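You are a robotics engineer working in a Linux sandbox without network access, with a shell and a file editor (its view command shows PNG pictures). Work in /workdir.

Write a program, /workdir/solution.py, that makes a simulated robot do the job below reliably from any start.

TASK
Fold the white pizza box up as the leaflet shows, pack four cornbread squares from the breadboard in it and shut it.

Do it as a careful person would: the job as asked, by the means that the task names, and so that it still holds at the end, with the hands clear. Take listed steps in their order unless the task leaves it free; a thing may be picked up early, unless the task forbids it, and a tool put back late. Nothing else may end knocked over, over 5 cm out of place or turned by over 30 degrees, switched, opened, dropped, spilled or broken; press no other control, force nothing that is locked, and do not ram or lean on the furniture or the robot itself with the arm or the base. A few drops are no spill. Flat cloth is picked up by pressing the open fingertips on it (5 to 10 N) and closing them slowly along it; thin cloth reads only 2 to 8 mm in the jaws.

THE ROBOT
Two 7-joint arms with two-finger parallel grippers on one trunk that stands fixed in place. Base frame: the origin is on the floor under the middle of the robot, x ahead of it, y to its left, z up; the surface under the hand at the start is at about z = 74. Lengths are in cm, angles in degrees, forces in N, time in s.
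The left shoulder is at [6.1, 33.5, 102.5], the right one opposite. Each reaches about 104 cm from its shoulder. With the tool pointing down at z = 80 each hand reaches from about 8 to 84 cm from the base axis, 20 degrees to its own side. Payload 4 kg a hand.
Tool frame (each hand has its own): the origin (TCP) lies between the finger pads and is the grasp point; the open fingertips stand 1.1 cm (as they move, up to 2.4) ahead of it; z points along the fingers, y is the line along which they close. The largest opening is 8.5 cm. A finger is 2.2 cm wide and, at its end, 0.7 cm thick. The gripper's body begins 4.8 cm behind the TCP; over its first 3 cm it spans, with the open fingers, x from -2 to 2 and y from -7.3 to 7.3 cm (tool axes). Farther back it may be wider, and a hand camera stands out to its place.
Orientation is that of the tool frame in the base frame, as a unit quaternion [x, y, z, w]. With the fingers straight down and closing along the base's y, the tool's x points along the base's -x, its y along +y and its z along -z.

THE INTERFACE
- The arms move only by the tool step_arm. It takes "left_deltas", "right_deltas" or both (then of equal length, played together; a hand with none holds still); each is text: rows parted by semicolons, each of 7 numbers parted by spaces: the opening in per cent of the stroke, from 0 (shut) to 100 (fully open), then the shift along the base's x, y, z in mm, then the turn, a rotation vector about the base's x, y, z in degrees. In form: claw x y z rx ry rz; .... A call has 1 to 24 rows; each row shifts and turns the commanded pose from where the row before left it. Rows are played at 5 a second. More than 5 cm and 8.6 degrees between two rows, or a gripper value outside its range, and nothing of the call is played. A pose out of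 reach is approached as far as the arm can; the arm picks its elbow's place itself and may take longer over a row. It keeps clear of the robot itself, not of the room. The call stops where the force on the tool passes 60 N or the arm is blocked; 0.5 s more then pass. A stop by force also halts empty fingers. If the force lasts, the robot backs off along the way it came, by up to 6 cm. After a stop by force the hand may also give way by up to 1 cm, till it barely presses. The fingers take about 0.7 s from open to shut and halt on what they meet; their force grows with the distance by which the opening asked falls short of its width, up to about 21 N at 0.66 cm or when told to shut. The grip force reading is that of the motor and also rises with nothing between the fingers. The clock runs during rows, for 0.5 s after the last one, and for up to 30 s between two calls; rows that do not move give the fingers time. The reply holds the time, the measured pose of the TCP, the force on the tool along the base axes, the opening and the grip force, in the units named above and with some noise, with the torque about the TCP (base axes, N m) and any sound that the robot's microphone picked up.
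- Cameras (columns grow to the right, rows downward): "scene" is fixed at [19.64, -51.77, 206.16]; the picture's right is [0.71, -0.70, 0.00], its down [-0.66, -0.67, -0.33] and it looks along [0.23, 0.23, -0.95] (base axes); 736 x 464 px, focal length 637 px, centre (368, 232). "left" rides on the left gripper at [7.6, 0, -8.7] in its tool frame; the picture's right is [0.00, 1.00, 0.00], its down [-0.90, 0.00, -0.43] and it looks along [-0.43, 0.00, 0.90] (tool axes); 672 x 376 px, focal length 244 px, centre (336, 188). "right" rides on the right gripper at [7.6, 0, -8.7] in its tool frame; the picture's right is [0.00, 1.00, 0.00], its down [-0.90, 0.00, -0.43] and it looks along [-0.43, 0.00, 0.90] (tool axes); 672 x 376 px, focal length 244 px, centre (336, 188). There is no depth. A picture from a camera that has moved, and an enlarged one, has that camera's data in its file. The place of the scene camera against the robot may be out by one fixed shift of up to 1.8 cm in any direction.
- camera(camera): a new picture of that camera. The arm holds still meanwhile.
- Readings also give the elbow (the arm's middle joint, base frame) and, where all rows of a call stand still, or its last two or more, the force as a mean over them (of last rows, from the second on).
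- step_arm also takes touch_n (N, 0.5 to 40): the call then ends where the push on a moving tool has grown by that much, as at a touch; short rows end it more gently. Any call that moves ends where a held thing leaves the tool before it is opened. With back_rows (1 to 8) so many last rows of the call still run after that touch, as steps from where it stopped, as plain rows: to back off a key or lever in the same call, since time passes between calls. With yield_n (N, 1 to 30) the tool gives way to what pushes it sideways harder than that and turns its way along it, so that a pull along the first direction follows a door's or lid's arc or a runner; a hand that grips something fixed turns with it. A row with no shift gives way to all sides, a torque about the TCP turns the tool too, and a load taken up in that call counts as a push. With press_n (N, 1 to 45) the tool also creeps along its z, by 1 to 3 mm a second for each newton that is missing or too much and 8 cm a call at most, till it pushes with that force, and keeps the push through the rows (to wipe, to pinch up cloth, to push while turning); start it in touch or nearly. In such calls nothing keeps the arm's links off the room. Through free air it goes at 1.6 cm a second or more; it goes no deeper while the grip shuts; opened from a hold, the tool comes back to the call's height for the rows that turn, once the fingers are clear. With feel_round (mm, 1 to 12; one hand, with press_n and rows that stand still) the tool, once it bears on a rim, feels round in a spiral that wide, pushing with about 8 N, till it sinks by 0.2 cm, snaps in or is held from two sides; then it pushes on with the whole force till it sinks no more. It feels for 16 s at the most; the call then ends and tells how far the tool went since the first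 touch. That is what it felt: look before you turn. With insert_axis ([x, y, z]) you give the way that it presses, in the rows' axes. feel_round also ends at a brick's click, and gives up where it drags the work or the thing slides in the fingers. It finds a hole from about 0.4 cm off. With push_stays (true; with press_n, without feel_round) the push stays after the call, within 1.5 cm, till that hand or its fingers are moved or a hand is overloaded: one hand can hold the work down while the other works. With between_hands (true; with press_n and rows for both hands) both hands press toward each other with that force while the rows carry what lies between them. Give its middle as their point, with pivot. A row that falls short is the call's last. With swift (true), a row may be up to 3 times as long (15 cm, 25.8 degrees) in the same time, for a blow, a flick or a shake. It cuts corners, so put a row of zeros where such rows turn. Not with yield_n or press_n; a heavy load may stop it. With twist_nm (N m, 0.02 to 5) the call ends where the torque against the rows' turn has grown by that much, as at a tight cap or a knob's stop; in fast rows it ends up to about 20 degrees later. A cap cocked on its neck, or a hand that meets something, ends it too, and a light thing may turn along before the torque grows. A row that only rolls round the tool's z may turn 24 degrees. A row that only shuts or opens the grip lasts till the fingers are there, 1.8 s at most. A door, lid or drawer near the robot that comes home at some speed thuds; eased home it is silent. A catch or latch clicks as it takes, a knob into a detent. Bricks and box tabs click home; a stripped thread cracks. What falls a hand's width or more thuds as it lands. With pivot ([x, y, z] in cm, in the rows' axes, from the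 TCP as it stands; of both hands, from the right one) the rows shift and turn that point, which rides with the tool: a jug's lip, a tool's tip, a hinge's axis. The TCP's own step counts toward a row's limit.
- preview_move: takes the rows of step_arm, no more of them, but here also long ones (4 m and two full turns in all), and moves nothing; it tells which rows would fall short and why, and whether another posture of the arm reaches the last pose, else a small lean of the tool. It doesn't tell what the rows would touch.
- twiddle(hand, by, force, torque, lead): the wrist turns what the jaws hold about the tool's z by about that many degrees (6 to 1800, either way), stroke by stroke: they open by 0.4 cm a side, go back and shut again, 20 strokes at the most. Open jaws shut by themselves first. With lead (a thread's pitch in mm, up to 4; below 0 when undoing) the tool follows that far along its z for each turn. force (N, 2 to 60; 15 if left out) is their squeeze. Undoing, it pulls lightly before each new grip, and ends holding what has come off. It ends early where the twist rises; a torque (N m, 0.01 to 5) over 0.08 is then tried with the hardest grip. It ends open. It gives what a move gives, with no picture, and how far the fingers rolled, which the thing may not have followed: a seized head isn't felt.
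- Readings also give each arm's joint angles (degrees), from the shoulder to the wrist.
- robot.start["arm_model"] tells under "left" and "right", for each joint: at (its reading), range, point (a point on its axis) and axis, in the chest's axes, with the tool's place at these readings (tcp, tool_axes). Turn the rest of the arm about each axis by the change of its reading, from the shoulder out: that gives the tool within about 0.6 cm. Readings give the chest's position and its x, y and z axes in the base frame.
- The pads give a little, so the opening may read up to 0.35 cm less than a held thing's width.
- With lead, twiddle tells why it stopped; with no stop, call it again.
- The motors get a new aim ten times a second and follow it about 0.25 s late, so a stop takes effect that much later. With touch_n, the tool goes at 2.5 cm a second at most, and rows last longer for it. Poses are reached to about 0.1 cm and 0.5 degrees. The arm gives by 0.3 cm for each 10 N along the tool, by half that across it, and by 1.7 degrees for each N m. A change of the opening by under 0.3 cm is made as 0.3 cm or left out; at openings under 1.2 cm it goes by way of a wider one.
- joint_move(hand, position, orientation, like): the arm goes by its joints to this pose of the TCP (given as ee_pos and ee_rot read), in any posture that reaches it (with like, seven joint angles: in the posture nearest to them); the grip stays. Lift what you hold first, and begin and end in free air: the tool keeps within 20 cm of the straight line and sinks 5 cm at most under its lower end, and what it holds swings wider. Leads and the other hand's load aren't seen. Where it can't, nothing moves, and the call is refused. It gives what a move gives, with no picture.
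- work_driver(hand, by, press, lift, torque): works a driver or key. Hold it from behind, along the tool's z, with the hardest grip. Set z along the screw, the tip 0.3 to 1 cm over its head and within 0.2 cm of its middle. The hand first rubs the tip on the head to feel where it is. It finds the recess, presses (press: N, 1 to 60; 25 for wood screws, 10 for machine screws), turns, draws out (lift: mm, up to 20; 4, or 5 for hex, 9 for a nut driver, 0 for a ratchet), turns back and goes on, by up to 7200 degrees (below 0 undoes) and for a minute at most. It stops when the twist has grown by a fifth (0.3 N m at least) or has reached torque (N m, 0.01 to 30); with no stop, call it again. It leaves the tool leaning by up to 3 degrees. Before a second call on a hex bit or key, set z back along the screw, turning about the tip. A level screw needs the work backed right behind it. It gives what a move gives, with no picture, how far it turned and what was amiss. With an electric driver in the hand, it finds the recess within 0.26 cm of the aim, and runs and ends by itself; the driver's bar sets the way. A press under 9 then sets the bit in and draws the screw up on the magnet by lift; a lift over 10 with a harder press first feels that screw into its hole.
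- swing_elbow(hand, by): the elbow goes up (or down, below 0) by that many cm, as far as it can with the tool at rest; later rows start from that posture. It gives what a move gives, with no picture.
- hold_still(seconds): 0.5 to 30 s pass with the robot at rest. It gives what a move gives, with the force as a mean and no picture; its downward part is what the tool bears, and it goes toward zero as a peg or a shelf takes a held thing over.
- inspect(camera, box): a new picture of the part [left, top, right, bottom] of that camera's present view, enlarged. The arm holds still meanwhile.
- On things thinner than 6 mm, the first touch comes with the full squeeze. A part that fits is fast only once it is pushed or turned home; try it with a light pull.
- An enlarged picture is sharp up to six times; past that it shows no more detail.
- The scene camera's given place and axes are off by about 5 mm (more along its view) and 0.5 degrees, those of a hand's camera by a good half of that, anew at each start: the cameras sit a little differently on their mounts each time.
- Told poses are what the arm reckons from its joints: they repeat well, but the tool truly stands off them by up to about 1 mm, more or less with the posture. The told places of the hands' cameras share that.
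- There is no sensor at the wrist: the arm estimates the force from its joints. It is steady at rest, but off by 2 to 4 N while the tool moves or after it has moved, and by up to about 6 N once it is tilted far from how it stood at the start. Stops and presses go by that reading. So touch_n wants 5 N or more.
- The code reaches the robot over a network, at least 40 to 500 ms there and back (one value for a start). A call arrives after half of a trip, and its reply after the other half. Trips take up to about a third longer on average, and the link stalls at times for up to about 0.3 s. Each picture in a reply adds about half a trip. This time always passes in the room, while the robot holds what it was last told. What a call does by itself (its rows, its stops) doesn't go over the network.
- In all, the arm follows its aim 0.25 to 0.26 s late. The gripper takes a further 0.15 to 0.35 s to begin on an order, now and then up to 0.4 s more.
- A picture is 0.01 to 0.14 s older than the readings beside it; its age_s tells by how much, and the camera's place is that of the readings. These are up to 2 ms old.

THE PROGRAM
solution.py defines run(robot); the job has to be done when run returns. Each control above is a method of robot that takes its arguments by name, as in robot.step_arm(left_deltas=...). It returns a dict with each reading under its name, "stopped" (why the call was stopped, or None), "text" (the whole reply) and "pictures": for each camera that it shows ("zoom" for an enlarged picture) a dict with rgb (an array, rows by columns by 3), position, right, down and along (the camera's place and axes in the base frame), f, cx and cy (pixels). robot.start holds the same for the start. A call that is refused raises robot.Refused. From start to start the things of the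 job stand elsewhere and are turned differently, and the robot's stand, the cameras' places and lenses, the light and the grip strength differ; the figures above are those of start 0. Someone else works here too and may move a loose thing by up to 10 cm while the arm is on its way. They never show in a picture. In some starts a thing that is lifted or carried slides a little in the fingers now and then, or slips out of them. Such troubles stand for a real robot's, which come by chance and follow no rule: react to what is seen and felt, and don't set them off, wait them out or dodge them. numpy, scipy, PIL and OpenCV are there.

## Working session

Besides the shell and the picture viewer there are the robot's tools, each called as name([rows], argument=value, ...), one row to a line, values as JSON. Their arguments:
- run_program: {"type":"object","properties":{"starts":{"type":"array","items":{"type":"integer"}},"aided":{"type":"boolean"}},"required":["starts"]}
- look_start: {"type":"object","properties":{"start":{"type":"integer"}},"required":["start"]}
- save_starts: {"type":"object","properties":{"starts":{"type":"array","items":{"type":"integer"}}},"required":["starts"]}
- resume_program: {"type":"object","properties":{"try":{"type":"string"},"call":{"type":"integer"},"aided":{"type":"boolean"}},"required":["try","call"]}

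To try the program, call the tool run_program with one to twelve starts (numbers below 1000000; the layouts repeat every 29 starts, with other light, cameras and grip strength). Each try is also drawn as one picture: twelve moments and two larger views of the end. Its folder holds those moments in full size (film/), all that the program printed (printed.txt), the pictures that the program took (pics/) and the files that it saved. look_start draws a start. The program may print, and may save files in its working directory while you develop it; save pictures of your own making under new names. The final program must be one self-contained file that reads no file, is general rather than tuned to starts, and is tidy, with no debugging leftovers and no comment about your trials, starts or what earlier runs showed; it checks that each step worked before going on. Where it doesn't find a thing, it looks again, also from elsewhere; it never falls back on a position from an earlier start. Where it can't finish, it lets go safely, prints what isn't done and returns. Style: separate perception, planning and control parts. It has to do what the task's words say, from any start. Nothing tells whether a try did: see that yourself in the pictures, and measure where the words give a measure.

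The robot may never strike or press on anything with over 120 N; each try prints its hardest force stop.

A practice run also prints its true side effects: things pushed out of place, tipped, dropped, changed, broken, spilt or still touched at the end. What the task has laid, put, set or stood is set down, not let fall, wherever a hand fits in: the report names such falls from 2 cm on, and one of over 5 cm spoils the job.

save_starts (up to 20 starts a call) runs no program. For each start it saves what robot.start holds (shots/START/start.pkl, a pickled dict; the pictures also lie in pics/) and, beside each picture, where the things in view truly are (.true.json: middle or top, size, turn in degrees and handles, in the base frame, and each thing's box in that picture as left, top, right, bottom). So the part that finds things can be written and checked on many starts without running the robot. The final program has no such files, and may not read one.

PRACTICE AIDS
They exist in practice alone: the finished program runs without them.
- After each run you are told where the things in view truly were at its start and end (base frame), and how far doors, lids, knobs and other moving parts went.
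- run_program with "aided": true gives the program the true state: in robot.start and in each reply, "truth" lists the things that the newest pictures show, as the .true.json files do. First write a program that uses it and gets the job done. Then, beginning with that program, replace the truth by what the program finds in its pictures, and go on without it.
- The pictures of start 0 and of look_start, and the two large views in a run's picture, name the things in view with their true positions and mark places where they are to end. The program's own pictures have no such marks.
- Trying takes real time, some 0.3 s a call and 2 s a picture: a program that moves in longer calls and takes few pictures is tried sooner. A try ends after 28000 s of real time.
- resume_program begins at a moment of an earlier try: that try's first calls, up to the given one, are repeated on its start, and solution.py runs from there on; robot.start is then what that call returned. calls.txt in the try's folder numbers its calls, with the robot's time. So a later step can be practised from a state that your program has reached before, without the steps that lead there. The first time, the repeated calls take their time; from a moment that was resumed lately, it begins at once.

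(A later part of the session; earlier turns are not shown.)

```bash
cd /workdir && sed -n 1,180p src/c_plan.py && echo ...... && sed -n 415,503p src/c_plan.py
```

```text
# ======================================================================================
# Planning: hand poses are (position of the TCP, orientation, opening in cm)
# ======================================================================================
HANDS = ("left", "right")
OTHER = {"left": "right", "right": "left"}
SHOULDER = {"left": vec(6.1, 33.5, 102.5), "right": vec(6.1, -33.5, 102.5)}
UPPER_ARM, FOREARM = 42.0, 31.4
WRIST = 31.0                 # from the TCP back to the wrist joint
REACH = (26.0, 72.5)         # from shoulder to wrist
MOST_ROLL, MOST_BEND = 150.0, 117.0
REST_JOINTS = {"left": [20, 6, 0, 105, 0, 69, -20], "right": [-27, 10, 0, 101, 0, 69, 27]}
CAMERA = vec(7.6, 0, -8.7)
STROKE, PAD = 8.5, 0.6
SPRING = 22.0                # N cm with which a crease resists
GIVE = vec(0.082, 0.05)      # cm per N by which an upright hand gives sideways and upward
HAND_BALLS = np.array([      # x, y, z, radius in the tool frame
    (0, 0, 1.3, 1.1), (0, 0, -1, 1.8), (0, 2.4, -3.5, 2.0), (0, -2.4, -3.5, 2.0), (0, 4.3, -6, 2.3),
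    (0, -4.3, -6, 2.3), (0, 0, -7, 3.3), (0, 0, -11, 4.2), (-3.6, 0, -10.2, 2.3), (8, 0, -10, 2.4),
    (6.5, 2.6, -14.5, 3.0), (6.5, -2.6, -14.5, 3.0), (0, 0, -17, 4.8), (0, 0, -24, 5.0), (0, 0, -31, 6.0)])


# ---- poses and what the arms can do ----------------------------------------------------
def tip_length(opening):
    """How far the fingertips stand ahead of the TCP."""
    return np.interp(opening, [0, 2, 3.5, 5.1, 6.5, 7.5, 8.5], [2.4, 2.38, 2.27, 2.05, 1.75, 1.45, 1.1])


def leaning(x, toward=None, angle=0.0):
    """Fingers down with the camera toward x; the hand then leans by angle."""
    R = axes(-UP, x)
    return turn(np.cross(UP, toward), angle) @ R if angle else R


def tips_at(point, R, opening=0.0, x=0.0, y=0.0):
    """The pose that puts the place (x, y) of the plane of the fingertips on the point."""
    return point - R @ vec(x, y, tip_length(opening)), R, opening


def tip(pose, x=0.0, y=0.0):
    return pose[0] + pose[1] @ vec(x, y, tip_length(pose[2]))


def shifted(pose, by):
    return pose[0] + by, pose[1], pose[2]


def raised(pose, by):
    return shifted(pose, by * UP)


def backed(pose, by):
    return shifted(pose, -by * pose[1][:, 2])


def opened(pose, opening):
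    return pose[0], pose[1], opening


def swing_and_twist(R):
    axis = np.cross(-UP, R[:, 2])
    size = np.linalg.norm(axis)
    swing = axis / size * np.degrees(np.arctan2(size, -R[2, 2])) if size > 1e-6 else np.zeros(3)
    return swing, azimuth(rotation(-swing) @ R[:, 0])


def wrist_offset(hand, pose):
    return pose[0] - WRIST * pose[1][:, 2] - SHOULDER[hand]


def wrist_roll(hand, pose):
    """About the angle of the last joint: 0 with the camera away from the shoulder."""
    return wrap(swing_and_twist(pose[1])[1] - azimuth(wrist_offset(hand, pose)))


def most_roll(hand, poses):
    return max(abs(wrist_roll(hand, pose)) for pose in poses)


def elbows(wrists):
    """Where the elbow is, from the shoulder, when it stands straight above the line to the wrist."""
    span = np.linalg.norm(wrists, axis=-1, keepdims=True)
    ahead = wrists / span
    above = UP - ahead * ahead[..., 2:]
    along = np.minimum((span ** 2 + UPPER_ARM ** 2 - FOREARM ** 2) / (2 * span), UPPER_ARM)
    return along * ahead + np.sqrt(UPPER_ARM ** 2 - along ** 2) * above / np.linalg.norm(above, axis=-1, keepdims=True)


def arm_margins(wrists, fingers):
    """How far an arm is from its limits with its wrist there and its fingers pointing so; 3 degrees count as 1 cm."""
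    spans, forearms = np.linalg.norm(wrists, axis=-1), wrists - elbows(wrists)
    bends = np.degrees(np.arccos((forearms * fingers).sum(axis=-1) / np.linalg.norm(forearms, axis=-1)))
    return np.minimum(np.minimum(spans - REACH[0], REACH[1] - spans), (MOST_BEND - bends) / 3)


def reach_margin(hand, poses):
    return arm_margins(vec(*[wrist_offset(hand, pose) for pose in poses]), vec(*[pose[1][:, 2] for pose in poses])).min()


def balls(poses):
    return np.vstack([np.column_stack([pose[0] + HAND_BALLS[:, :3] @ pose[1].T, HAND_BALLS[:, 3]]) for pose in poses])


def arm_balls(hand, poses):
    """The balls of the hand and of the forearm, with the elbow straight up."""
    wrists = vec(*[wrist_offset(hand, pose) for pose in poses])
    forearms = SHOULDER[hand] + np.vstack(np.linspace(elbows(wrists), wrists, 5)[:-1])
    return np.vstack([balls(poses), np.column_stack([forearms, np.full(len(forearms), 6.5)])])


def gap(some, others):
    """The least distance between two sets of balls or points."""
    distances = np.linalg.norm(some[:, None, :3] - others[:, :3], axis=2)
    return (distances - some[:, 3:].sum(axis=1, keepdims=True) - others[:, 3:].sum(axis=1)).min(initial=np.inf)


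def room_gap(room, some):
    return (room.clearance(some[..., :3]) - some[..., 3]).min(axis=-1)


def steps_between(start, end, step):
    return max(np.linalg.norm(end[0] - start[0]) / step, np.linalg.norm(rotation_vector(end[1] @ start[1].T)) / 8.3, 1)


def part_way(start, end, part):
    return start[0] + part * (end[0] - start[0]), rotation(part * rotation_vector(end[1] @ start[1].T)) @ start[1], end[2]


def within_reach(hand, pose):
    wrist = wrist_offset(hand, pose)
    level = np.hypot(*wrist[:2])
    allowed = np.clip(level, REACH[0] + 2, np.sqrt((REACH[1] - 1) ** 2 - wrist[2] ** 2))
    return shifted(pose, (allowed / level - 1) * wrist * (1, 1, 0))


def route(hand, start, roll, goal, height, other):
    """Up to the height, across with the wrist kept in range and clear of the other hand, and down to the goal."""
    ends = [raised(pose, max(0, height - pose[0][2])) for pose in (start, goal)]
    (swing0, twist0), (swing1, twist1) = (swing_and_twist(pose[1]) for pose in ends)
    twist0 = azimuth(wrist_offset(hand, start)) + roll + wrap(wrist_roll(hand, start) - roll)
    twist1 = azimuth(wrist_offset(hand, goal)) + wrist_roll(hand, goal)
    swept = abs(twist1 - twist0) + np.linalg.norm(swing1 - swing0)
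    count = int(np.ceil(max(np.linalg.norm(ends[1][0] - ends[0][0]) / 4.2, swept / 8, 1)))
    options, obstacle = [], arm_balls(OTHER[hand], [other])
    for bow in sorted(itertools.product(range(-24, 25, 8), repeat=2), key=np.linalg.norm):
        path = [within_reach(hand, (ends[0][0] + u * (ends[1][0] - ends[0][0]) + np.sin(np.pi * u) * vec(*bow, 0),
                                    rotation(swing0 + u * (swing1 - swing0)) @ axes(-UP, heading(twist0 + u * (twist1 - twist0))),
                                    goal[2] if u else start[2]))
                for u in np.linspace(0, 1, count + 1)]
        options.append((gap(arm_balls(hand, path), obstacle) - 0.05 * np.linalg.norm(bow), path))
        if options[-1][0] > min(3, gap(arm_balls(hand, ends), obstacle) - 0.7):
            break
    return max(options, key=lambda option: option[0])[1] + [goal]


def rest_pose(hand):
    return vec(38, 22 if hand == "left" else -50, 102), leaning(EX), 0.0


def view_pose(hand, target, offset, up, opening=0.0):
    """The camera at the offset from its target, or as nearly so as the arm reaches; up is the picture's top."""
    inward = unit((SHOULDER[hand] - target) * (1, 1, 0))
    for short in range(0, 60, 3):
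        eye = target + offset + short * inward
        R = axes(target - eye, up) @ turn(EY, 9)
        pose = eye - R @ CAMERA, R, opening
        if np.linalg.norm(wrist_offset(hand, pose)) < REACH[1] - 2:
            break
    return pose


def holding_pose(box, x, y, toward, angle):
    """Shut fingertips on the flat card at (x, y), the hand leaning with its camera on top."""
    return tips_at(box.point(x, y, CARD), leaning(-toward, toward, angle), x=-0.9)


def base_hold(box, hand):
    """The left hand holds the base down from the front, the right one from the back."""
    side = -1 if hand == "left" else 1
    return holding_pose(box, -1, 4.5 * side, heading(box.yaw + side * 90 + 20), 38)

......
    def tucking(self, angle, flap):
        return self.finger(*self.flap_point(angle, flap, 3.0, CARD / 2))


# ---- squares -----------------------------------------------------------------------------
SLOTS = ((-3.4, 3.5), (3.4, 3.5), (-3.4, -3.0), (3.4, -3.0))
CAKE_WIDTHS = vec(CAKE[1], CAKE[0], CAKE[0] - 0.35)      # the long way, the short way, and dented


def bite_for(strength):
    """How far below a square's width jaws of this strength are told to shut; with less they chatter and dent it."""
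    return float(np.interp(strength, [12, 34], [0.42, 0.5]))


def square_grip(foot, ahead, tilt, opening):
    return tips_at(foot + 1.3 * UP + 0.85 * np.tan(np.radians(tilt)) * ahead, leaning(ahead, -ahead, tilt), opening)


def plan_transfer(square, others, box, slot):
    """How the left hand takes a square and sets it down in the box: (grip with the fingers still open, place)."""
    rims = box.rims()
    standing = rims[rims[:, 2] > TABLE_Z + 1]
    options = []
    for quarter, tilt, play in itertools.product(range(4), range(10, 23 if slot[1] < 0 else 39, 4), (1.5, 0.9)):
        width = square.size[1 - quarter % 2]
        grip = square_grip(square.foot, heading(square.yaw + 90 * quarter), tilt, width)
        place = square_grip(box.point(*slot, CARD + 0.1), box.R @ EY, tilt, width)
        margin = reach_margin("left", [grip, raised(grip, 7), place, raised(place, 7)])
        fingers = vec(*[tip(backed(grip, back), x, side * ((width + play) / 2 + thick))
                        for x in (-1.1, 0, 1.1) for side in (1, -1) for back, thick in ((0, 0), (0, 0.7), (0.65, 1.25))])
        room = min([gap(fingers, standing), gap(balls([grip])[4:], standing)] + [other.distance(fingers) for other in others])
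        if margin > 0.5 and room > 0.2 and most_roll("left", [grip]) < MOST_ROLL:
            score = min(margin, 3) + 3 * min(room, 0.7) + 1.5 * play - 0.06 * tilt - 3 * width - 0.005 * most_roll("left", [grip])
            options.append((score, opened(grip, width + play), place))
    return max(options, key=lambda option: option[0])[1:] if options else None


def choose_square(squares, box, slot, failures):
    """The farthest square that the left hand can take to this place (after failures, another), and its grip on it."""
    options = []
    for square in sorted(squares, key=lambda square: -np.linalg.norm(square.foot - SHOULDER["left"])):
        plan = slot and plan_transfer(square, [other for other in squares if other is not square], box, slot)
        if plan:
            options.append((square, plan[0]))
    if not options:
        raise Trouble("no square can be brought into the box")
    return options[failures // 2 % len(options)]


def free_slot(box, packed):
    """A place in the box for the next square, as near to one of the usual four as there is room."""
    taken = [box.local(square.foot) for square in packed]
    places = [(np.hypot(x - slot[0], y - slot[1]) + 0.1 * index, (x, y))
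              for index, slot in enumerate(SLOTS)
              for x in slot[0] + np.arange(-3, 3.1, 0.25) for y in slot[1] + np.arange(-3, 3.1, 0.25)
              if abs(x) < 4.2 and -4.3 < y < 5.4
              and all(abs(x - other[0]) > 6.2 or abs(y - other[1]) > 5.7 for other in taken)]
    return min(places)[1] if places else None


# ---- where on the table the box is worked on -----------------------------------------------
def side_work(box):
    toward = heading(azimuth(SHOULDER["left"] - box.centre))
    right = Crease.for_hand("right", box, min(SIDES, key=box.angle)).outline(150)
    return {"left": [holding_pose(box, 0, 0, toward, 30), base_hold(box, "left")], "right": right}


def wall_work(box):
    front = Front(box)
    right = [base_hold(box, "right"), front.top()]
    left = [base_hold(box, "left"), front.grip(0, 66), front.grip(58, 62)]
    left += Crease.for_hand("left", box, "top").outline(90) + front.scoop()[::3] + front.roll()[::18]
    for sx in (1, -1):
        right += Ear("right", box, ("ear", sx, 1)).outline()
        left += Ear("left", box, ("ear", sx, -1)).outline()
    return {"left": left, "right": right}


def lid_work(box):
    lid, toward = Lid(box), heading(azimuth(SHOULDER["left"] - box.point(0, 22)))
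    right = [lid.by_flap(angle, 45) for angle in (0, 50, 105)] + [lid.behind(28), lid.astride(171)]
    for panel in WINGS + ["flap"]:
        right += Crease.for_hand("right", box, panel).outline(120)
    left = [raised(holding_pose(box, 0, 22, toward, 42), 8), lid.base_hold(), backed(lid.wall_hold(), 5), lid.tucking(149, 40)]
    left += [raised(square_grip(box.point(*slot), box.R @ EY, 14, 5), 7) for slot in SLOTS]
    return {"left": left, "right": right}


def carried(points, places):
```

```bash
cd /workdir && cat dev/drop.py dev/dropA.py dev/dropB.py dev/dropC.py dev/dropD.py dev/hook.py work/t45.py; cat work/lib.py; ls runs | tail -12; grep REC runs/065_start87/log.txt runs/066_start87/log.txt | cut -c1-600
```

```text
def true_squares():
    return [t for t in TR.get('sq',[])]
def drop_at(job,square,others,point,yaw_to):
    arms=job.arms; job.bite=bite_for(arms.squeeze('left')) if arms.width('left')<0.3 else job.bite
    grip,place=plan_transfer(square,others,job.box,SLOTS[0])
    arms.travel('left',raised(grip,6)); job.take(grip); height=place[0][2]+5.8
    goal=shifted(place,(point-job.box.point(*SLOTS[0]))*(1,1,0)); goal=(goal[0],turn(UP,yaw_to)@goal[1],goal[2])
    job.carry(goal,height)
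    if yaw_to==0 and DROP_PLACE[0]: job.set_down(place); return
    arms.move('left',[opened(arms.aim['left'],5.3)]*4); arms.move('left',[raised(arms.aim['left'],6)])
DROP_PLACE=[False]
def record(job,point,name):
    out=[]
    ahead=unit((point-SHOULDER['left'])*(1,1,0)); side=np.cross(UP,ahead)
    for off in (0*EX,11*side,-11*side):
        job.eyes.view_from('left',point*(1,1,0)+TABLE_Z*UP,30*UP+off,ahead); out.append(N[0])
    dbg('REC',name,out,[(t['centre'],t['yaw'],t['tilt'],t['foot_top_z']) for t in true_squares()])
def experiment(job):
    b=job.box; sq=sorted(job.eyes.find_loose(),key=lambda q:np.linalg.norm(q.foot-b.centre))
    for i,(name,where,yaw) in enumerate(PLAN):
        point=where(b,sq); DROP_PLACE[0]=name=='place'
        drop_at(job,sq[i],sq[i+1:],point,yaw); record(job,point,name); job.arms.rest('left')
Job.steps=lambda s:[('x',lambda:False,None,None)]
Job.carry_out=lambda s,*a:experiment(s)
W=0.32-BASE_Y
PLAN=[('wall in 0.8',lambda b,q:b.point(-4,W+0.8),10),('wall out 0.8',lambda b,q:b.point(4.5,W-0.8),-15),('on square 1.6',lambda b,q:q[3].foot+vec(1.6,0.5,0),20)]
def edge(b,q):
    t=TR['breadboard']; c=vec(*t['centre']); return min((c+8.4*heading(t['yaw']+a)+4*heading(t['yaw']+90) for a in (0,180)),key=lambda p:np.linalg.norm(p-b.centre))
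PLAN=[('place',lambda b,q:b.point(*SLOTS[0]),0),('box on square 2.9',lambda b,q:b.point(-3.0,0.6),12),('board edge',edge,25),('wall in 1.9',lambda b,q:b.point(4.5,W+1.9),-20)]
PLAN=[('wall exact',lambda b,q:b.point(-3.5,W),8),('wall out 2',lambda b,q:b.point(5,W-2.0),30),('on square 2.9',lambda b,q:q[3].foot+vec(1,-2.8,0),35)]
PLAN=[('mid box',lambda b,q:b.point(0.3,-0.5),25),('box on square 0.4',lambda b,q:b.point(0.5,-0.8),22),('on square 3.6',lambda b,q:q[3].foot+vec(-2,-3,0),-30)]
import pickle,time,traceback
SQ=[]; LAST=[]; N=[0]; TR={}; T0=time.time()
def _extra(r): return [l[:300] for l in r['text'].split('\n') if l.strip() and not l.startswith(('left_','right_','chest','time_s')) and 'joints allow' not in l]
def _note(r):
    if not r.get('truth'): return
    TR.clear(); sq=[]
    for t in r['truth']:
        n=t['name'].replace('white pizza box','').strip() or 'box'
        if n=='cornbread square': sq.append(t)
        else: TR[n]=t
    TR['sq']=sq
def _short(n): return ''.join(w[0] for w in n.split())
def angles():
    b=TR.get('box')
    sq=[(*t['centre'],round(t['yaw'])%180,round(t.get('tilt',0))) for t in TR.get('sq',[])]; new=[q for q in sq if q not in SQ]; SQ.extend(new)
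    return ('(%s %s %s) '%(*b['centre'][:2],round(b['yaw'])%360) if b else '')+('SQ%s '%str(new).replace(' ','') if new else '')+' '.join(_short(n)+'=%.0f'%t['now'] for n,t in sorted(TR.items()) if 'now' in t and abs(t['now'])>1.5)
def _pn(p):
    if isinstance(p,str): return {'front':'fw','top':'wt','inner':'iw','back':'bw','lid':'l','flap':'lf'}[p]
    return 'lr'[p[1]>0]+{'side':'s','wing':'lw','ear':'fb'[p[-1]>0]+'e'}[p[0]]
def _est(b): return '(%.1f %.1f %.0f) '%(*b.centre[:2],b.yaw%360)+' '.join('%s=%.0f'%(_pn(p),v) for p,v in sorted(b.folds.items(),key=lambda k:_pn(k[0])))
def _v(v,n): return '('+','.join('%g'%(round(x,n)+0) for x in v)+')'
def _state(s): return ' '.join('%s e%s F%s w%.2f/%.0f'%(h[0].upper(),_v(s.pose(h)[0]-s.aim[h][0],1),_v(s.force(h),0),s.pose(h)[2],s.squeeze(h)) for h in HANDS if s.aim[h][0][2]<96)+' J[%s %s]'%tuple(_v(s.reading[h+'_joint angles'],0) for h in HANDS)
LOG=open('log.txt','w')
PEND=[]
def _flush():
    while PEND: h,s,t=PEND.pop(0); _print(h,_state(s),'|',*t,file=LOG,flush=True)
def dbg(*a): _flush(); _print(*a,file=LOG,flush=True)
_print=print
def print(*a,**k):
    dbg('#%d'%N[0],*a)
    _print(*a,**k)
_call=Arms.call
def _dcall(s,name,**k):
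    _flush(); r=_call(s,name,**k); N[0]+=1; _note(r); LAST[:]=[name,k,r]
    who='/'.join(f.name for f in [f for f in traceback.extract_stack()[:-1] if f.name not in ('follow','move','w','<listcomp>','<lambda>','<genexpr>','carry_out','run','grip','wait','view')][-2:])
    if name=='camera': dbg('#%d pic %s %s'%(N[0],k['camera'],who))
    else:
        PEND.append(('#%d t=%.0f %s'%(N[0],s.reading['time_s'],who),s,[angles(),*_extra(r)]))
        if r.get('stopped') and 'held thing' not in r['stopped']: dbg('   joints',r['left_joint angles'],r['right_joint angles'])
    return r
Arms.call=_dcall
def _wrap(name,after):
    f=globals()[name]
    def w(*a,**k):
        r=f(*a,**k); after(r,*a,**k); return r
    globals()[name]=w
_wrap('wood_instead',lambda r,*a: dbg('   wood %.1f'%r))
_wrap('refit_box',lambda r,*a: dbg('   share %.2f'%r[1]))
_wrap('plan_place',lambda r,b,room,work,*a: r and dbg('   PLACE',work.__name__,_est(r)[:20]))
_wrap('plan_fold',lambda r,b,*a,**k: dbg('   FOLD',r and (r[0].panel,r[2],np.round(b.local(r[0].origin)[:2]).tolist(),np.round(b.local(tip(r[1]))[:2]).tolist(),round(np.degrees(np.arccos(-r[1][1][2,2]))))))
_wrap('find_squares',lambda r,v,*a,**k: dbg('   squares',[(*np.round(q.foot,1).tolist(),round(q.yaw%180)) for q in r],'true',[(*t['centre'],round(t['yaw']%180)) for t in TR.get('sq',[])]))
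JOB=[]
def _save():
    j=JOB[0]; e=j.eyes
    pickle.dump(dict(errors=e.errors,casts=e.casts,box=(*e.box.centre[:2],e.box.yaw,e.box.folds),layers=[(d.astype(np.float16),z) for d,z in e.room.layers],squares=[(*q.foot,q.yaw) for q in e.squares],
        packed=[(*q.foot,q.yaw) for q in j.packed],job={k:v for k,v in vars(j).items() if isinstance(v,(bool,int,float))},aim=j.arms.aim),open('state_%d.pkl'%N[0],'wb'))
def _method(cls,name,after):
    f=getattr(cls,name)
    def w(s,*a,**k):
        r=f(s,*a,**k); after(s); return r
    setattr(cls,name,w)
def _seen(e):
    dbg('#%d SEEN t=%.0f %s\n     TRUE %s'%(N[0],e.arms.reading['time_s'],_est(e.box),angles())); _save()
_method(Eyes,'find_box',_seen); _method(Eyes,'survey',_seen)
def run(robot):
    j=Job(robot); JOB.append(j); _note(robot.start)
    if 'STATE' in globals():
        import base64,zlib
        d=pickle.loads(zlib.decompress(base64.b64decode(STATE))); e=j.eyes
        e.errors=d['errors']; e.casts=d.get('casts',{}); e.box=Box(*d['box']); e.room=Room.__new__(Room); e.room.layers=[(a.astype(np.float32),z) for a,z in d['layers']]
        e.squares=[Square(*q) for q in d['squares']]; j.packed=[Square(*q) for q in d['packed']]; vars(j).update(d['job']); e.survey=lambda:None
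        for h in HANDS: j.arms.aim[h]=opened(j.arms.aim[h],d['aim'][h][2])
    j.run(); print('END t=%.0f calls=%d real=%.0f'%(j.arms.reading['time_s'],N[0],time.time()-T0))
exec(open('work/lib.py').read())
import ast
run=sys.argv[1]; P=pic_of(run); ims=[]
for l in open(f'runs/{run}/log.txt'):
    if l.startswith('REC'):
        cs=ast.literal_eval(_re.search(r'\[[\d, ]+\]',l)[0])
        ims+=[cv2.resize(load(P[c])['rgb'][60:230,216:456],None,fx=2,fy=2,interpolation=cv2.INTER_CUBIC) for c in cs]
sheet(ims,3)
import sys,time,glob; sys.path.insert(0,'/workdir/tools')
from data import *
from rect import load
from PIL import Image
for _f in ('a_geom','b_see','c_plan'): exec(compile(open(f'/workdir/src/{_f}.py').read(),f'/workdir/src/{_f}.py','exec'))
def overlay(v,solids,fe,k=2):
    im=cv2.resize(v.rgb,None,fx=k,fy=k,interpolation=cv2.INTER_CUBIC); bl,n=v.outline(solids); px=v.project(blend(solids,bl)); f,g=fe(v,px,n,2.5)
    for p,q,ok,nn in zip(px,f,g,n):
        d=(q-p)@nn; c=(0,0,255) if ok and abs(d)<1.3 else (255,0,0) if ok else (0,0,0)
        cv2.circle(im,tuple(np.round((p+0.5)*k-0.5).astype(int).tolist()),1,c,-1)
        if ok: cv2.line(im,tuple(np.round((p+.5)*k-.5).astype(int).tolist()),tuple(np.round((p+.5+4*d*nn)*k-.5).astype(int).tolist()),(0,160,0),1)
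    return im
def V(f,**k):
    p=load(f)
    if '/runs/' in f and 'cast' not in k:
        run=f.split('/runs/')[1].split('/')[0]; cam=f[:-4].split('_')[-1]
        if (run,cam) not in _CAST:
            P=pic_of(run); _CAST[run,cam]=View(load(P[min(c for c in P if P[c].endswith(cam+'.png'))]),opening=None if cam=='scene' else 0).cast
        k['cast']=_CAST[run,cam]
    v=View(p,**k); v.rgb=p['rgb']; return v
_CAST={}
def fine_truth(s):
    T=truth(s); b=Box(*T['box']['centre'][:2],T['box']['yaw']); A=[];W=[]
    loc={'box':(0,0),'right side':(11.125,0),'left side':(-11.125,0),'back wall':(0,11.6),'front wall':(0,-11.62),'wall top':(0,-14.4),'lid':(0,22.72),'lid flap':(0,33.45)}
    for k,l in loc.items():
        if k in T: A.append(l); W.append(T[k]['centre'][:2])
    r=least_squares(lambda p:np.ravel([Box(*p).point(*l)[:2]-w for l,w in zip(A,W)]),[*b.centre[:2],b.yaw]); return Box(*r.x)
def true_squares(s): return [Square(*q['centre'][:2],75,q['yaw']) for q in truth(s)['sq']]
def true_room(s):
    import os,pickle
    f=f'/workdir/work/room{s}.pkl'
    if not os.path.exists(f):
        tb=fine_truth(s); vs=[V(f'/workdir/shots/{s}/pics/000_{c}.png',opening=w) for c,w in (('right',8.5),('left',8.5),('scene',None))]
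        for v,sp in zip(vs,(1,1,4)):
            v.error=fit_outline([v],lambda e:(tb.solids(),e),np.zeros(6),MOUNT_ERROR*sp,View.card_edges,(14,9,5,3))[0]
        pickle.dump(Room(vs,tb,true_squares(s)).layers,open(f,'wb'))
    r=Room.__new__(Room); r.layers=pickle.load(open(f,'rb')); return r
def draw_room(r,boxes,k=1):
    im=np.full((*MAP_SHAPE,3),235,np.uint8)
    for i,c in ((0,(90,90,90)),(2,(150,100,60)),(1,(250,160,0))): im[r.layers[i][0]<=0]=c
    im[int(NEAREST_X/MAP_CELL)]=(200,200,255)
    im=cv2.resize(im,None,fx=k,fy=k,interpolation=cv2.INTER_NEAREST)
    for b,c in boxes:
        m=cv2.resize(flat_cover(b.solids()),None,fx=k,fy=k,interpolation=cv2.INTER_NEAREST); cv2.drawContours(im,cv2.findContours(m,cv2.RETR_EXTERNAL,cv2.CHAIN_APPROX_NONE)[0],-1,c,1)
    return im[::-1,::-1][20*k:200*k,30*k:].copy()
def sheet(ims,cols,f='/workdir/work/a.png'):
    ims=list(ims)+[np.zeros_like(ims[0])]*(-len(ims)%cols); Image.fromarray(np.vstack([np.hstack(ims[i:i+cols]) for i in range(0,len(ims),cols)])).save(f)
import pickle
def state(run,call):
    d=pickle.load(open(f'/workdir/runs/{run}/state_{call}.pkl','rb')); d['B']=Box(*d['box']); r=d['room']=Room.__new__(Room); r.layers=[(a.astype(np.float32),z) for a,z in d['layers']]; return d
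def pics(run,cam=''): return sorted(glob.glob(f'/workdir/runs/{run}/pics/*{cam}.png'))
import re as _re
def pic_of(run):
    """call number -> picture file"""
    out={}
    for cam in ('left','right','scene'):
        calls=[int(m[1]) for m in _re.finditer(r'^#(\d+) pic %s'%cam,open(f'/workdir/runs/{run}/log.txt').read(),_re.M)]
        fs=sorted(pics(run,cam),key=lambda f:int(f.split('/')[-1].split('_')[0]))
        out.update(zip(calls,fs[len(fs)-len(calls):]))
    return out
061_start87
061_start88
061_start89
061_start90
061_start91
062_start82
062_start84
062_start87
063_start87
064_start87
065_start87
066_start87
runs/065_start87/log.txt:REC wall in 0.8 [15, 17, 19] [([51.3, -14.1, 76.9], -15.0, 90, [74.3, 79.5]), ([60.5, -2.5, 76.5], 97.0, 0, [75.0, 78.0]), ([59.9, 5.5, 76.5], 92.0, 0, [75.0, 78.0]), ([50.7, 4.8, 76.5], 98.0, 0, [75.0, 78.0])]
runs/065_start87/log.txt:REC wall out 0.8 [33, 35, 37] [([51.3, -14.1, 76.9], -15.0, 90, [74.3, 79.5]), ([42.3, -6.5, 76.6], 5.0, 90, [74.0, 79.2]), ([59.9, 5.5, 76.5], 92.0, 0, [75.0, 78.0]), ([50.7, 4.8, 76.5], 98.0, 0, [75.0, 78.0])]
runs/065_start87/log.txt:REC on square 1.6 [55, 57, 59] [([51.3, -14.1, 76.9], -15.0, 90, [74.3, 79.5]), ([42.3, -6.5, 76.6], 5.0, 90, [74.0, 79.2]), ([61.5, 5.7, 79.5], 20.0, 0, [78.0, 81.0]), ([59.9, 5.5, 76.5], 91.0, 0, [75.0, 78.0])]
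runs/066_start87/log.txt:REC wall exact [15, 17, 19] [([51.4, -8.3, 77.2], 1.0, 71, [74.2, 80.2]), ([60.5, -2.5, 76.5], 97.0, 0, [75.0, 78.0]), ([59.9, 5.5, 76.5], 92.0, 0, [75.0, 78.0]), ([50.7, 4.8, 76.5], 98.0, 0, [75.0, 78.0])]
runs/066_start87/log.txt:REC wall out 2 [33, 35, 37] [([51.2, -8.7, 77.0], 0.0, 64, [74.0, 80.0]), ([40.2, -6.2, 76.6], 14.0, 90, [74.0, 79.2]), ([59.9, 5.5, 76.5], 92.0, 0, [75.0, 78.0]), ([50.7, 4.8, 76.5], 98.0, 0, [75.0, 78.0])]
runs/066_start87/log.txt:REC on square 2.9 [51, 53, 55] [([51.2, -8.7, 77.0], 0.0, 64, [74.0, 80.0]), ([40.2, -6.2, 76.6], 14.0, 90, [74.0, 79.2]), ([63.4, 0.8, 77.6], 15.0, 90, [75.0, 80.2]), ([59.9, 5.5, 76.5], 91.0, 0, [75.0, 78.0])]
```

run_program(starts=[92,93,94,95,96,97,98,99,100,101,102,103])

```text
start 92: the program ran to its end; ended at 1086 s after 496 calls; force stops 0; side effects: none; picture: runs/067_start92/film.png
truly, at the start (base frame, cm): white pizza box middle [57.1, -29.4, 74.2], turned 57.0 degrees; cornbread square middle [67.5, 6.4, 76.5], turned -95.0 degrees; white pizza box inside top [56.9, -29.3, 74.3], turned 57.0 degrees; cornbread square middle [57.7, -0.8, 76.5], turned -97.0 degrees; cornbread square middle [58.3, 7.1, 76.5], turned -92.0 degrees; cornbread square middle [66.9, -1.5, 76.5], turned -91.0 degrees; white pizza box left side middle [51.0, -38.7, 74.2], turned to -0.0 degrees (shut 90.0, open 0.0); white pizza box left back ear middle [41.3, -32.3, 74.2], turned to -0.0 degrees (shut 90.0, open 0.0); white pizza box back wall middle [47.4, -23.0, 74.2], turned to -0.1 degrees (shut 90.0, open 0.0); white pizza box left front ear middle [60.8, -45.1, 74.2], turned to -0.0 degrees (shut 90.0, open 0.0); white pizza box front wall middle [66.8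, -35.8, 74.2], turned to -0.0 degrees (shut 90.0, open 0.0); white pizza box wall top middle [69.1, -37.3, 74.2], turned to -0.0 degrees (shut 90.0, open 0.0); white pizza box right side middle [63.2, -20.1, 74.2], turned to -0.0 degrees (shut 90.0, open 0.0); white pizza box inner wall middle [71.4, -38.8, 74.2], turned to 0.0 degrees (shut 90.0, open 0.0); breadboard middle [62.6, 2.8, 74.5], turned -94.0 degrees; napkin middle [55.7, 27.2, 75.8], its own corners [[59.8, 29.4, 74.1], [65.3, 23.4, 74.1], [57.2, 18.4, 74.1], [44.6, 36.0, 74.1]], 29% lying open
truly, at the end (base frame, cm): white pizza box middle [42.3, -8.1, 74.1], turned -161.0 degrees; cornbread square middle [46.7, -10.4, 75.8], turned -161.0 degrees; white pizza box inside top [42.3, -8.2, 74.3], turned -161.0 degrees; cornbread square middle [40.3, -12.7, 75.8], turned -161.0 degrees; cornbread square middle [44.6, -4.2, 75.8], turned -161.0 degrees; cornbread square middle [38.1, -6.5, 75.8], turned -161.0 degrees; white pizza box wall top middle [39.4, 0.3, 79.1], turned to 89.4 degrees (shut 90.0, open 0.0); napkin middle [55.7, 27.2, 75.8], its own corners [[59.8, 29.4, 74.1], [65.3, 23.4, 74.1], [57.2, 18.4, 74.1], [44.6, 36.0, 74.1]], 29% lying open; white pizza box front wall middle [39.3, 0.6, 76.6], turned to 89.4 degrees (shut 90.0, open 0.0); white pizza box inner wall middle [39.5, -0.1, 76.6], turned to 89.7 degrees (shut 90.0, open 0.0); white pizza box lid flap middle [39.6, -0.5, 76.8], turned to 86.4 degrees (shut 90.0, open 0.0); white pizza box right front ear middle [33.9, -1.6, 76.6], turned to 89.6 degrees (shut 90.0, open 0.0); white pizza box lid middle [42.5, -8.8, 78.9], turned to 93.2 degrees (shut 90.0, open 0.0); white pizza box left side middle [50.5, -5.2, 76.6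], turned to 89.3 degrees (shut 90.0, open 0.0); white pizza box left lid wing middle [50.1, -5.8, 77.0], turned to 93.2 degrees (shut 90.0, open 0.0); white pizza box right back ear middle [39.6, -18.4, 76.6], turned to 89.4 degrees (shut 90.0, open 0.0)
truly, parts that move: white pizza box left side turns from 90 (shut) to 0 (open) degrees: -0 at the start, -0 to 143.5 on the way, 89.3 at the end; white pizza box left back ear turns from 90 (shut) to 0 (open) degrees: -0 at the start, -20.5 to 142.1 on the way, 89.4 at the end; white pizza box back wall turns from 90 (shut) to 0 (open) degrees: -0.1 at the start, -0.2 to 90.5 on the way, 87.5 at the end; white pizza box left front ear turns from 90 (shut) to 0 (open) degrees: -0 at the start, -20.5 to 142.7 on the way, 89.6 at the end; white pizza box front wall turns from 90 (shut) to 0 (open) degrees: -0 at the start, -0.1 to 90.9 on the way, 89.4 at the end; white pizza box wall top turns from 90 (shut) to 0 (open) degrees: -0 at the start, -0 to 90.9 on the way, 89.4 at the end; white pizza box right side turns from 90 (shut) to 0 (open) degrees: -0 at the start, -0 to 144.4 on the way, 89.3 at the end; white pizza box inner wall turns from 90 (shut) to 0 (open) degrees: 0 at the start, 0 to 122.7 on the way, 89.7 at the end

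start 93: the program ran to its end; ended at 1237 s after 485 calls; force stops 0; side effects: none; picture: runs/067_start93/film.png
truly, at the start (base frame, cm): white pizza box middle [64.4, -20.0, 74.2], turned 73.0 degrees; cornbread square middle [64.2, 16.7, 76.5], turned -97.0 degrees; white pizza box inside top [64.2, -19.9, 74.3], turned 73.0 degrees; cornbread square middle [62.9, 8.8, 76.5], turned -102.0 degrees; cornbread square middle [72.0, 7.3, 76.5], turned -96.0 degrees; cornbread square middle [73.2, 15.2, 76.5], turned -100.0 degrees; napkin middle [60.7, 32.2, 75.8], its own corners [[64.8, 34.4, 74.1], [70.3, 28.4, 74.1], [62.2, 23.4, 74.1], [49.6, 41.0, 74.1]], 29% lying open; white pizza box left back ear middle [50.0, -27.1, 74.2], turned to -0.0 degrees (shut 90.0, open 0.0); white pizza box back wall middle [53.3, -16.5, 74.2], turned to -0.1 degrees (shut 90.0, open 0.0); breadboard middle [68.1, 12.0, 74.5], turned -99.0 degrees; white pizza box left lid wing middle [39.3, -22.7, 74.1], turned to 0.0 degrees (shut 90.0, open 0.0); white pizza box lid middle [42.7, -13.2, 74.1], turned to 0.1 degrees (shut 90.0, open 0.0); white pizza box left side middle [61.0, -30.6, 74.2], turned to -0.0 degrees (shut 90.0, open 0.0); white pizza box right lid wing middle [45.4, -3.4, 74.1], turned to 0.0 degrees (shut 90.0, open 0.0); white pizza box right back ear middle [56.6, -5.9, 74.2], turned to -0.0 degrees (shut 90.0, open 0.0); white pizza box lid flap middle [32.5, -10.0, 74.2], turned to 0.0 degrees (shut 90.0, open 0.0)
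truly, at the end (base frame, cm): white pizza box middle [49.5, -9.0, 74.1], turned -165.0 degrees; cornbread square middle [53.5, -11.4, 75.8], turned -165.0 degrees; white pizza box inside top [49.5, -9.1, 74.3], turned -165.0 degrees; cornbread square middle [47.0, -13.2, 75.8], turned -165.0 degrees; cornbread square middle [51.9, -5.1, 75.8], turned -165.0 degrees; cornbread square middle [45.4, -6.7, 75.8], turned -165.0 degrees; white pizza box wall top middle [47.2, -0.4, 79.1], turned to 90.2 degrees (shut 90.0, open 0.0); white pizza box front wall middle [47.1, -0.1, 76.6], turned to 89.4 degrees (shut 90.0, open 0.0); white pizza box lid flap middle [47.4, -1.2, 76.9], turned to 86.6 degrees (shut 90.0, open 0.0); napkin middle [60.7, 32.2, 75.8], its own corners [[64.8, 34.4, 74.1], [70.3, 28.4, 74.1], [62.2, 23.4, 74.1], [49.6, 41.0, 74.1]], 29% lying open; green t-shirt middle [62.2, -70.9, 77.0], its own corners (two of the hem, then the upper outer ends) [[63.3, -74.1, 74.9], [64.0, -71.5, 74.1], [70.8, -65.1, 74.1], [52.2, -73.6, 74.2]], the middle of its top edge [60.5, -66.5, 74.2], 21% lying open; white pizza box lid middle [49.7, -9.6, 79.0], turned to 93.1 degrees (shut 90.0, open 0.0); white pizza box right back ear middle [46.1, -19.0, 76.6], turned to 89.4 degrees (shut 90.0, open 0.0); white pizza box right lid wing middle [41.7, -11.5, 77.0], turned to 92.6 degrees (shut 90.0, open 0.0); white pizza box right side middle [41.1, -11.2, 76.6], turned to 89.3 degrees (shut 90.0, open 0.0); breadboard middle [68.1, 12.0, 74.5], turned -99.0 degrees
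truly, parts that move: white pizza box left back ear turns from 90 (shut) to 0 (open) degrees: -0 at the start, -21.3 to 142.1 on the way, 89.4 at the end; white pizza box back wall turns from 90 (shut) to 0 (open) degrees: -0.1 at the start, -1.7 to 90.5 on the way, 87.5 at the end; white pizza box left lid wing turns from 90 (shut) to 0 (open) degrees: 0 at the start, 0 to 156.7 on the way, 92.3 at the end; white pizza box lid turns from 90 (shut) to 0 (open) degrees: 0.1 at the start, -0.2 to 93.1 on the way, 93.1 at the end; white pizza box left side turns from 90 (shut) to 0 (open) degrees: -0 at the start, -0 to 143.8 on the way, 89.3 at the end; white pizza box right lid wing turns from 90 (shut) to 0 (open) degrees: 0 at the start, 0 to 157.1 on the way, 92.6 at the end; white pizza box right back ear turns from 90 (shut) to 0 (open) degrees: -0 at the start, -25.5 to 142.2 on the way, 89.4 at the end; white pizza box lid flap turns from 90 (shut) to 0 (open) degrees: 0 at the start, 0 to 108.3 on the way, 86.6 at the end

start 94: the program ran to its end; ended at 1124 s after 471 calls; force stops 0; side effects: none; picture: runs/067_start94/film.png
truly, at the start (base frame, cm): white pizza box middle [63.8, -25.8, 74.2], turned 51.0 degrees; cornbread square middle [73.2, 12.7, 76.5], turned -98.0 degrees; white pizza box inside top [63.6, -25.7, 74.3], turned 51.0 degrees; cornbread square middle [72.2, 4.8, 76.5], turned -94.0 degrees; cornbread square middle [64.0, 13.8, 76.5], turned -95.0 degrees; cornbread square middle [63.1, 5.9, 76.5], turned -100.0 degrees; white pizza box back wall middle [54.7, -18.5, 74.2], turned to -0.1 degrees (shut 90.0, open 0.0); white pizza box left back ear middle [47.8, -27.2, 74.2], turned to -0.0 degrees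 (shut 90.0, open 0.0); white pizza box left lid wing middle [39.5, -19.3, 74.1], turned to 0.0 degrees (shut 90.0, open 0.0); white pizza box lid middle [46.1, -11.6, 74.1], turned to 0.1 degrees (shut 90.0, open 0.0); white pizza box left side middle [56.8, -34.5, 74.2], turned to -0.0 degrees (shut 90.0, open 0.0); white pizza box right back ear middle [61.7, -9.9, 74.2], turned to -0.0 degrees (shut 90.0, open 0.0); white pizza box right lid wing middle [52.2, -3.5, 74.1], turned to 0.0 degrees (shut 90.0, open 0.0); white pizza box lid flap middle [37.8, -4.9, 74.2], turned to 0.0 degrees (shut 90.0, open 0.0); white pizza box right side middle [70.7, -17.2, 74.2], turned to -0.0 degrees (shut 90.0, open 0.0); white pizza box front wall middle [72.8, -33.1, 74.2], turned to -0.0 degrees (shut 90.0, open 0.0)
truly, at the end (base frame, cm): white pizza box middle [48.4, -19.5, 74.1], turned -180.0 degrees; cornbread square middle [51.9, -22.9, 75.8], turned 180.0 degrees; white pizza box inside top [48.4, -19.7, 74.3], turned -180.0 degrees; cornbread square middle [45.0, -22.9, 75.8], turned -179.0 degrees; cornbread square middle [51.7, -16.5, 75.8], turned -179.0 degrees; cornbread square middle [44.7, -16.4, 75.8], turned -179.0 degrees; white pizza box right back ear middle [42.6, -28.4, 76.6], turned to 89.4 degrees (shut 90.0, open 0.0); white pizza box back wall middle [48.5, -28.8, 76.6], turned to 87.5 degrees (shut 90.0, open 0.0); white pizza box left back ear middle [54.4, -28.3, 76.6], turned to 89.4 degrees (shut 90.0, open 0.0); white pizza box lid middle [48.4, -20.2, 78.9], turned to 93.2 degrees (shut 90.0, open 0.0); white pizza box right lid wing middle [40.3, -20.0, 77.0], turned to 93.7 degrees (shut 90.0, open 0.0); napkin middle [65.7, 32.2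, 75.8], its own corners [[69.8, 34.4, 74.1], [75.3, 28.4, 74.1], [67.2, 23.4, 74.1], [54.6, 41.0, 74.1]], 29% lying open; white pizza box right side middle [39.7, -19.6, 76.6], turned to 89.3 degrees (shut 90.0, open 0.0); white pizza box wall top middle [48.4, -10.6, 79.1], turned to 89.3 degrees (shut 90.0, open 0.0); white pizza box front wall middle [48.4, -10.3, 76.6], turned to 89.4 degrees (shut 90.0, open 0.0); breadboard middle [68.1, 9.3, 74.5], turned -97.0 degrees
truly, parts that move: white pizza box back wall turns from 90 (shut) to 0 (open) degrees: -0.1 at the start, -1.6 to 90.5 on the way, 87.5 at the end; white pizza box left back ear turns from 90 (shut) to 0 (open) degrees: -0 at the start, -22.5 to 141.8 on the way, 89.4 at the end; white pizza box left lid wing turns from 90 (shut) to 0 (open) degrees: 0 at the start, 0 to 159.6 on the way, 93.7 at the end; white pizza box lid turns from 90 (shut) to 0 (open) degrees: 0.1 at the start, -0.3 to 93.2 on the way, 93.2 at the end; white pizza box left side turns from 90 (shut) to 0 (open) degrees: -0 at the start, -0 to 144.2 on the way, 89.3 at the end; white pizza box right back ear turns from 90 (shut) to 0 (open) degrees: -0 at the start, -25.3 to 142.8 on the way, 89.4 at the end; white pizza box right lid wing turns from 90 (shut) to 0 (open) degrees: 0 at the start, 0 to 159.7 on the way, 93.7 at the end; white pizza box lid flap turns from 90 (shut) to 0 (open) degrees: 0 at the start, 0 to 106.9 on the way, 86.5 at the end

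start 95: the program ran to its end; ended at 1093 s after 486 calls; force stops 0; side effects: none; picture: runs/067_start95/film.png
truly, at the start (base frame, cm): white pizza box middle [59.3, -11.8, 74.2], turned 160.0 degrees; cornbread square middle [69.2, 17.3, 76.5], turned -81.0 degrees; white pizza box inside top [59.3, -12.0, 74.3], turned 160.0 degrees; cornbread square middle [68.4, 25.2, 76.5], turned -85.0 degrees; cornbread square middle [60.1, 16.3, 76.5], turned -87.0 degrees; cornbread square middle [59.3, 24.2, 76.5], turned -82.0 degrees; white pizza box back wall middle [55.4, -22.8, 74.2], turned to -0.1 degrees (shut 90.0, open 0.0); white pizza box right back ear middle [45.0, -18.9, 74.2], turned to -0.0 degrees (shut 90.0, open 0.0); breadboard middle [64.3, 20.8, 74.5], turned -84.0 degrees; napkin middle [55.7, 42.2, 75.8], its own corners [[59.8, 44.4, 74.1], [65.3, 38.4, 74.1], [57.2, 33.3, 74.1], [44.6, 51.0, 74.1]], 29% lying open; white pizza box right side middle [48.9, -8.0, 74.2], turned to -0.0 degrees (shut 90.0, open 0.0); white pizza box lid middle [51.6, -33.2, 74.1], turned to 0.1 degrees (shut 90.0, open 0.0); white pizza box right lid wing middle [42.0, -30.1, 74.1], turned to 0.0 degrees (shut 90.0, open 0.0); white pizza box left back ear middle [65.8, -26.5, 74.2], turned to -0.0 degrees (shut 90.0, open 0.0); white pizza box left side middle [69.8, -15.6, 74.2], turned to -0.0 degrees (shut 90.0, open 0.0); white pizza box left lid wing middle [61.0, -36.9, 74.1], turned to 0.0 degrees (shut 90.0, open 0.0)
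truly, at the end (base frame, cm): white pizza box middle [39.2, -3.9, 74.1], turned -150.0 degrees; cornbread square middle [43.8, -5.1, 75.8], turned -150.0 degrees; white pizza box inside top [39.3, -4.1, 74.3], turned -150.0 degrees; cornbread square middle [38.1, -8.6, 75.8], turned -150.0 degrees; cornbread square middle [40.6, 0.6, 75.8], turned -150.0 degrees; cornbread square middle [34.7, -2.9, 75.8], turned -150.0 degrees; white pizza box wall top middle [34.8, 3.8, 79.1], turned to 90.4 degrees (shut 90.0, open 0.0); white pizza box front wall middle [34.6, 4.1, 76.6], turned to 89.4 degrees (shut 90.0, open 0.0); white pizza box inner wall middle [35.0, 3.4, 76.6], turned to 88.8 degrees (shut 90.0, open 0.0); white pizza box lid flap middle [35.2, 3.0, 76.8], turned to 86.4 degrees (shut 90.0, open 0.0); green t-shirt middle [57.2, -60.9, 77.0], its own corners (two of the hem, then the upper outer ends) [[58.3, -64.1, 74.9], [59.0, -61.5, 74.1], [65.8, -55.1, 74.1], [47.2, -63.6, 74.2]], the middle of its top edge [55.5, -56.5, 74.2], 21% lying open; white pizza box left side middle [46.7, 0.4, 76.6], turned to 89.4 degrees (shut 90.0, open 0.0); white pizza box left lid wing middle [46.4, -0.2, 77.0], turned to 93.7 degrees (shut 90.0, open 0.0); white pizza box lid middle [39.5, -4.5, 78.9], turned to 93.3 degrees (shut 90.0, open 0.0); napkin middle [55.7, 42.2, 75.8], its own corners [[59.8, 44.4, 74.1], [65.3, 38.4, 74.1], [57.2, 33.3, 74.1], [44.6, 51.0, 74.1]], 29% lying open; breadboard middle [64.3, 20.7, 74.5], turned -84.0 degrees
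truly, parts that move: white pizza box back wall turns from 90 (shut) to 0 (open) degrees: -0.1 at the start, -2.1 to 90.5 on the way, 87.5 at the end; white pizza box right back ear turns from 90 (shut) to 0 (open) degrees: -0 at the start, -21.1 to 142.2 on the way, 89.4 at the end; white pizza box right side turns from 90 (shut) to 0 (open) degrees: -0 at the start, -0 to 143.7 on the way, 89.4 at the end; white pizza box lid turns from 90 (shut) to 0 (open) degrees: 0.1 at the start, -0.2 to 93.3 on the way, 93.3 at the end; white pizza box right lid wing turns from 90 (shut) to 0 (open) degrees: 0 at the start, 0 to 160.7 on the way, 94.2 at the end; white pizza box left back ear turns from 90 (shut) to 0 (open) degrees: -0 at the start, -15.7 to 141.7 on the way, 89.4 at the end; white pizza box left side turns from 90 (shut) to 0 (open) degrees: -0 at the start, -0 to 141.8 on the way, 89.4 at the end; white pizza box left lid wing turns from 90 (shut) to 0 (open) degrees: 0 at the start, 0 to 159.9 on the way, 93.7 at the end

start 96: the program ran to its end; ended at 1116 s after 496 calls; force stops 0; side effects: none; picture: runs/067_start96/film.png
truly, at the start (base frame, cm): white pizza box middle [63.5, -16.7, 74.2], turned 140.0 degrees; cornbread square middle [63.8, 18.1, 76.5], turned 88.0 degrees; white pizza box inside top [63.4, -16.8, 74.3], turned 140.0 degrees; cornbread square middle [73.0, 17.3, 76.5], turned 82.0 degrees; cornbread square middle [63.1, 10.1, 76.5], turned 84.0 degrees; cornbread square middle [72.3, 9.3, 76.5], turned 87.0 degrees; white pizza box right back ear middle [47.5, -18.4, 74.2], turned to -0.0 degrees (shut 90.0, open 0.0); white pizza box right side middle [55.0, -9.5, 74.2], turned to -0.0 degrees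 (shut 90.0, open 0.0); white pizza box back wall middle [55.9, -25.6, 74.2], turned to -0.1 degrees (shut 90.0, open 0.0); napkin middle [60.7, 32.2, 75.8], its own corners [[64.8, 34.4, 74.1], [70.3, 28.4, 74.1], [62.2, 23.4, 74.1], [49.6, 41.0, 74.1]], 29% lying open; white pizza box right lid wing middle [40.8, -27.8, 74.1], turned to 0.0 degrees (shut 90.0, open 0.0); white pizza box lid middle [48.8, -34.0, 74.1], turned to 0.1 degrees (shut 90.0, open 0.0); breadboard middle [68.0, 13.7, 74.5], turned 85.0 degrees; white pizza box left back ear middle [64.5, -32.7, 74.2], turned to -0.0 degrees (shut 90.0, open 0.0); white pizza box right front ear middle [62.6, -0.6, 74.2], turned to -0.0 degrees (shut 90.0, open 0.0); white pizza box left side middle [71.9, -23.9, 74.2], turned to -0.0 degrees (shut 90.0, open 0.0)
truly, at the end (base frame, cm): white pizza box middle [49.2, -10.3, 74.1], turned -166.0 degrees; cornbread square middle [53.6, -12.7, 75.8], turned 14.0 degrees; white pizza box inside top [49.3, -10.5, 74.3], turned -166.0 degrees; cornbread square middle [47.1, -14.4, 75.8], turned 14.0 degrees; cornbread square middle [52.0, -6.6, 75.8], turned 14.0 degrees; cornbread square middle [45.6, -8.1, 75.8], turned 14.0 degrees; white pizza box wall top middle [47.0, -1.7, 79.1], turned to 89.4 degrees (shut 90.0, open 0.0); white pizza box front wall middle [46.9, -1.4, 76.6], turned to 89.4 degrees (shut 90.0, open 0.0); white pizza box inner wall middle [47.1, -2.1, 76.6], turned to 89.8 degrees (shut 90.0, open 0.0); napkin middle [60.7, 32.2, 75.8], its own corners [[64.8, 34.4, 74.1], [70.3, 28.4, 74.1], [62.2, 23.4, 74.1], [49.6, 41.0, 74.1]], 29% lying open; white pizza box right back ear middle [45.7, -20.3, 76.6], turned to 89.4 degrees (shut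 90.0, open 0.0); green t-shirt middle [62.2, -70.9, 77.0], its own corners (two of the hem, then the upper outer ends) [[63.3, -74.1, 74.9], [64.0, -71.5, 74.1], [70.8, -65.1, 74.1], [52.2, -73.6, 74.2]], the middle of its top edge [60.5, -66.5, 74.2], 21% lying open; breadboard middle [68.0, 13.7, 74.5], turned 85.0 degrees; white pizza box lid middle [49.4, -11.0, 78.9], turned to 93.4 degrees (shut 90.0, open 0.0); white pizza box back wall middle [51.5, -19.3, 76.6], turned to 87.5 degrees (shut 90.0, open 0.0); white pizza box right side middle [40.8, -12.4, 76.6], turned to 89.4 degrees (shut 90.0, open 0.0)
truly, parts that move: white pizza box right back ear turns from 90 (shut) to 0 (open) degrees: -0 at the start, -27.9 to 141 on the way, 89.4 at the end; white pizza box right side turns from 90 (shut) to 0 (open) degrees: -0 at the start, -0 to 146.6 on the way, 89.4 at the end; white pizza box back wall turns from 90 (shut) to 0 (open) degrees: -0.1 at the start, -1 to 90.5 on the way, 87.5 at the end; white pizza box right lid wing turns from 90 (shut) to 0 (open) degrees: 0 at the start, 0 to 160.9 on the way, 94.4 at the end; white pizza box lid turns from 90 (shut) to 0 (open) degrees: 0.1 at the start, -0.2 to 93.4 on the way, 93.4 at the end; white pizza box left back ear turns from 90 (shut) to 0 (open) degrees: -0 at the start, -15.1 to 143 on the way, 89.4 at the end; white pizza box right front ear turns from 90 (shut) to 0 (open) degrees: -0 at the start, -27.9 to 141.3 on the way, 89.6 at the end; white pizza box left side turns from 90 (shut) to 0 (open) degrees: -0 at the start, -0 to 141.8 on the way, 89.4 at the end

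start 97: the program ran to its end; ended at 1082 s after 480 calls; force stops 0; side effects: none; picture: runs/067_start97/film.png
truly, at the start (base frame, cm): white pizza box middle [55.1, -26.9, 74.2], turned 165.0 degrees; cornbread square middle [68.4, 12.2, 76.5], turned -57.0 degrees; white pizza box inside top [55.1, -27.1, 74.3], turned 165.0 degrees; cornbread square middle [65.1, 0.4, 76.5], turned -59.0 degrees; cornbread square middle [72.8, 5.5, 76.5], turned -53.0 degrees; cornbread square middle [60.7, 7.1, 76.5], turned -54.0 degrees; white pizza box right side middle [44.4, -24.1, 74.2], turned to -0.0 degrees (shut 90.0, open 0.0); white pizza box right front ear middle [47.4, -12.7, 74.2], turned to -0.0 degrees (shut 90.0, open 0.0); white pizza box front wall middle [58.1, -15.7, 74.2], turned to -0.0 degrees (shut 90.0, open 0.0); white pizza box right back ear middle [41.4, -35.3, 74.2], turned to -0.0 degrees (shut 90.0, open 0.0); white pizza box back wall middle [52.2, -38.2, 74.2], turned to -0.1 degrees (shut 90.0, open 0.0); white pizza box wall top middle [58.8, -13.0, 74.2], turned to -0.0 degrees (shut 90.0, open 0.0); white pizza box inner wall middle [59.5, -10.3, 74.2], turned to 0.0 degrees (shut 90.0, open 0.0); white pizza box left side middle [65.9, -29.8, 74.2], turned to -0.0 degrees (shut 90.0, open 0.0); white pizza box left front ear middle [68.9, -18.4, 74.2], turned to -0.0 degrees (shut 90.0, open 0.0); white pizza box left back ear middle [62.9, -40.9, 74.2], turned to -0.0 degrees (shut 90.0, open 0.0)
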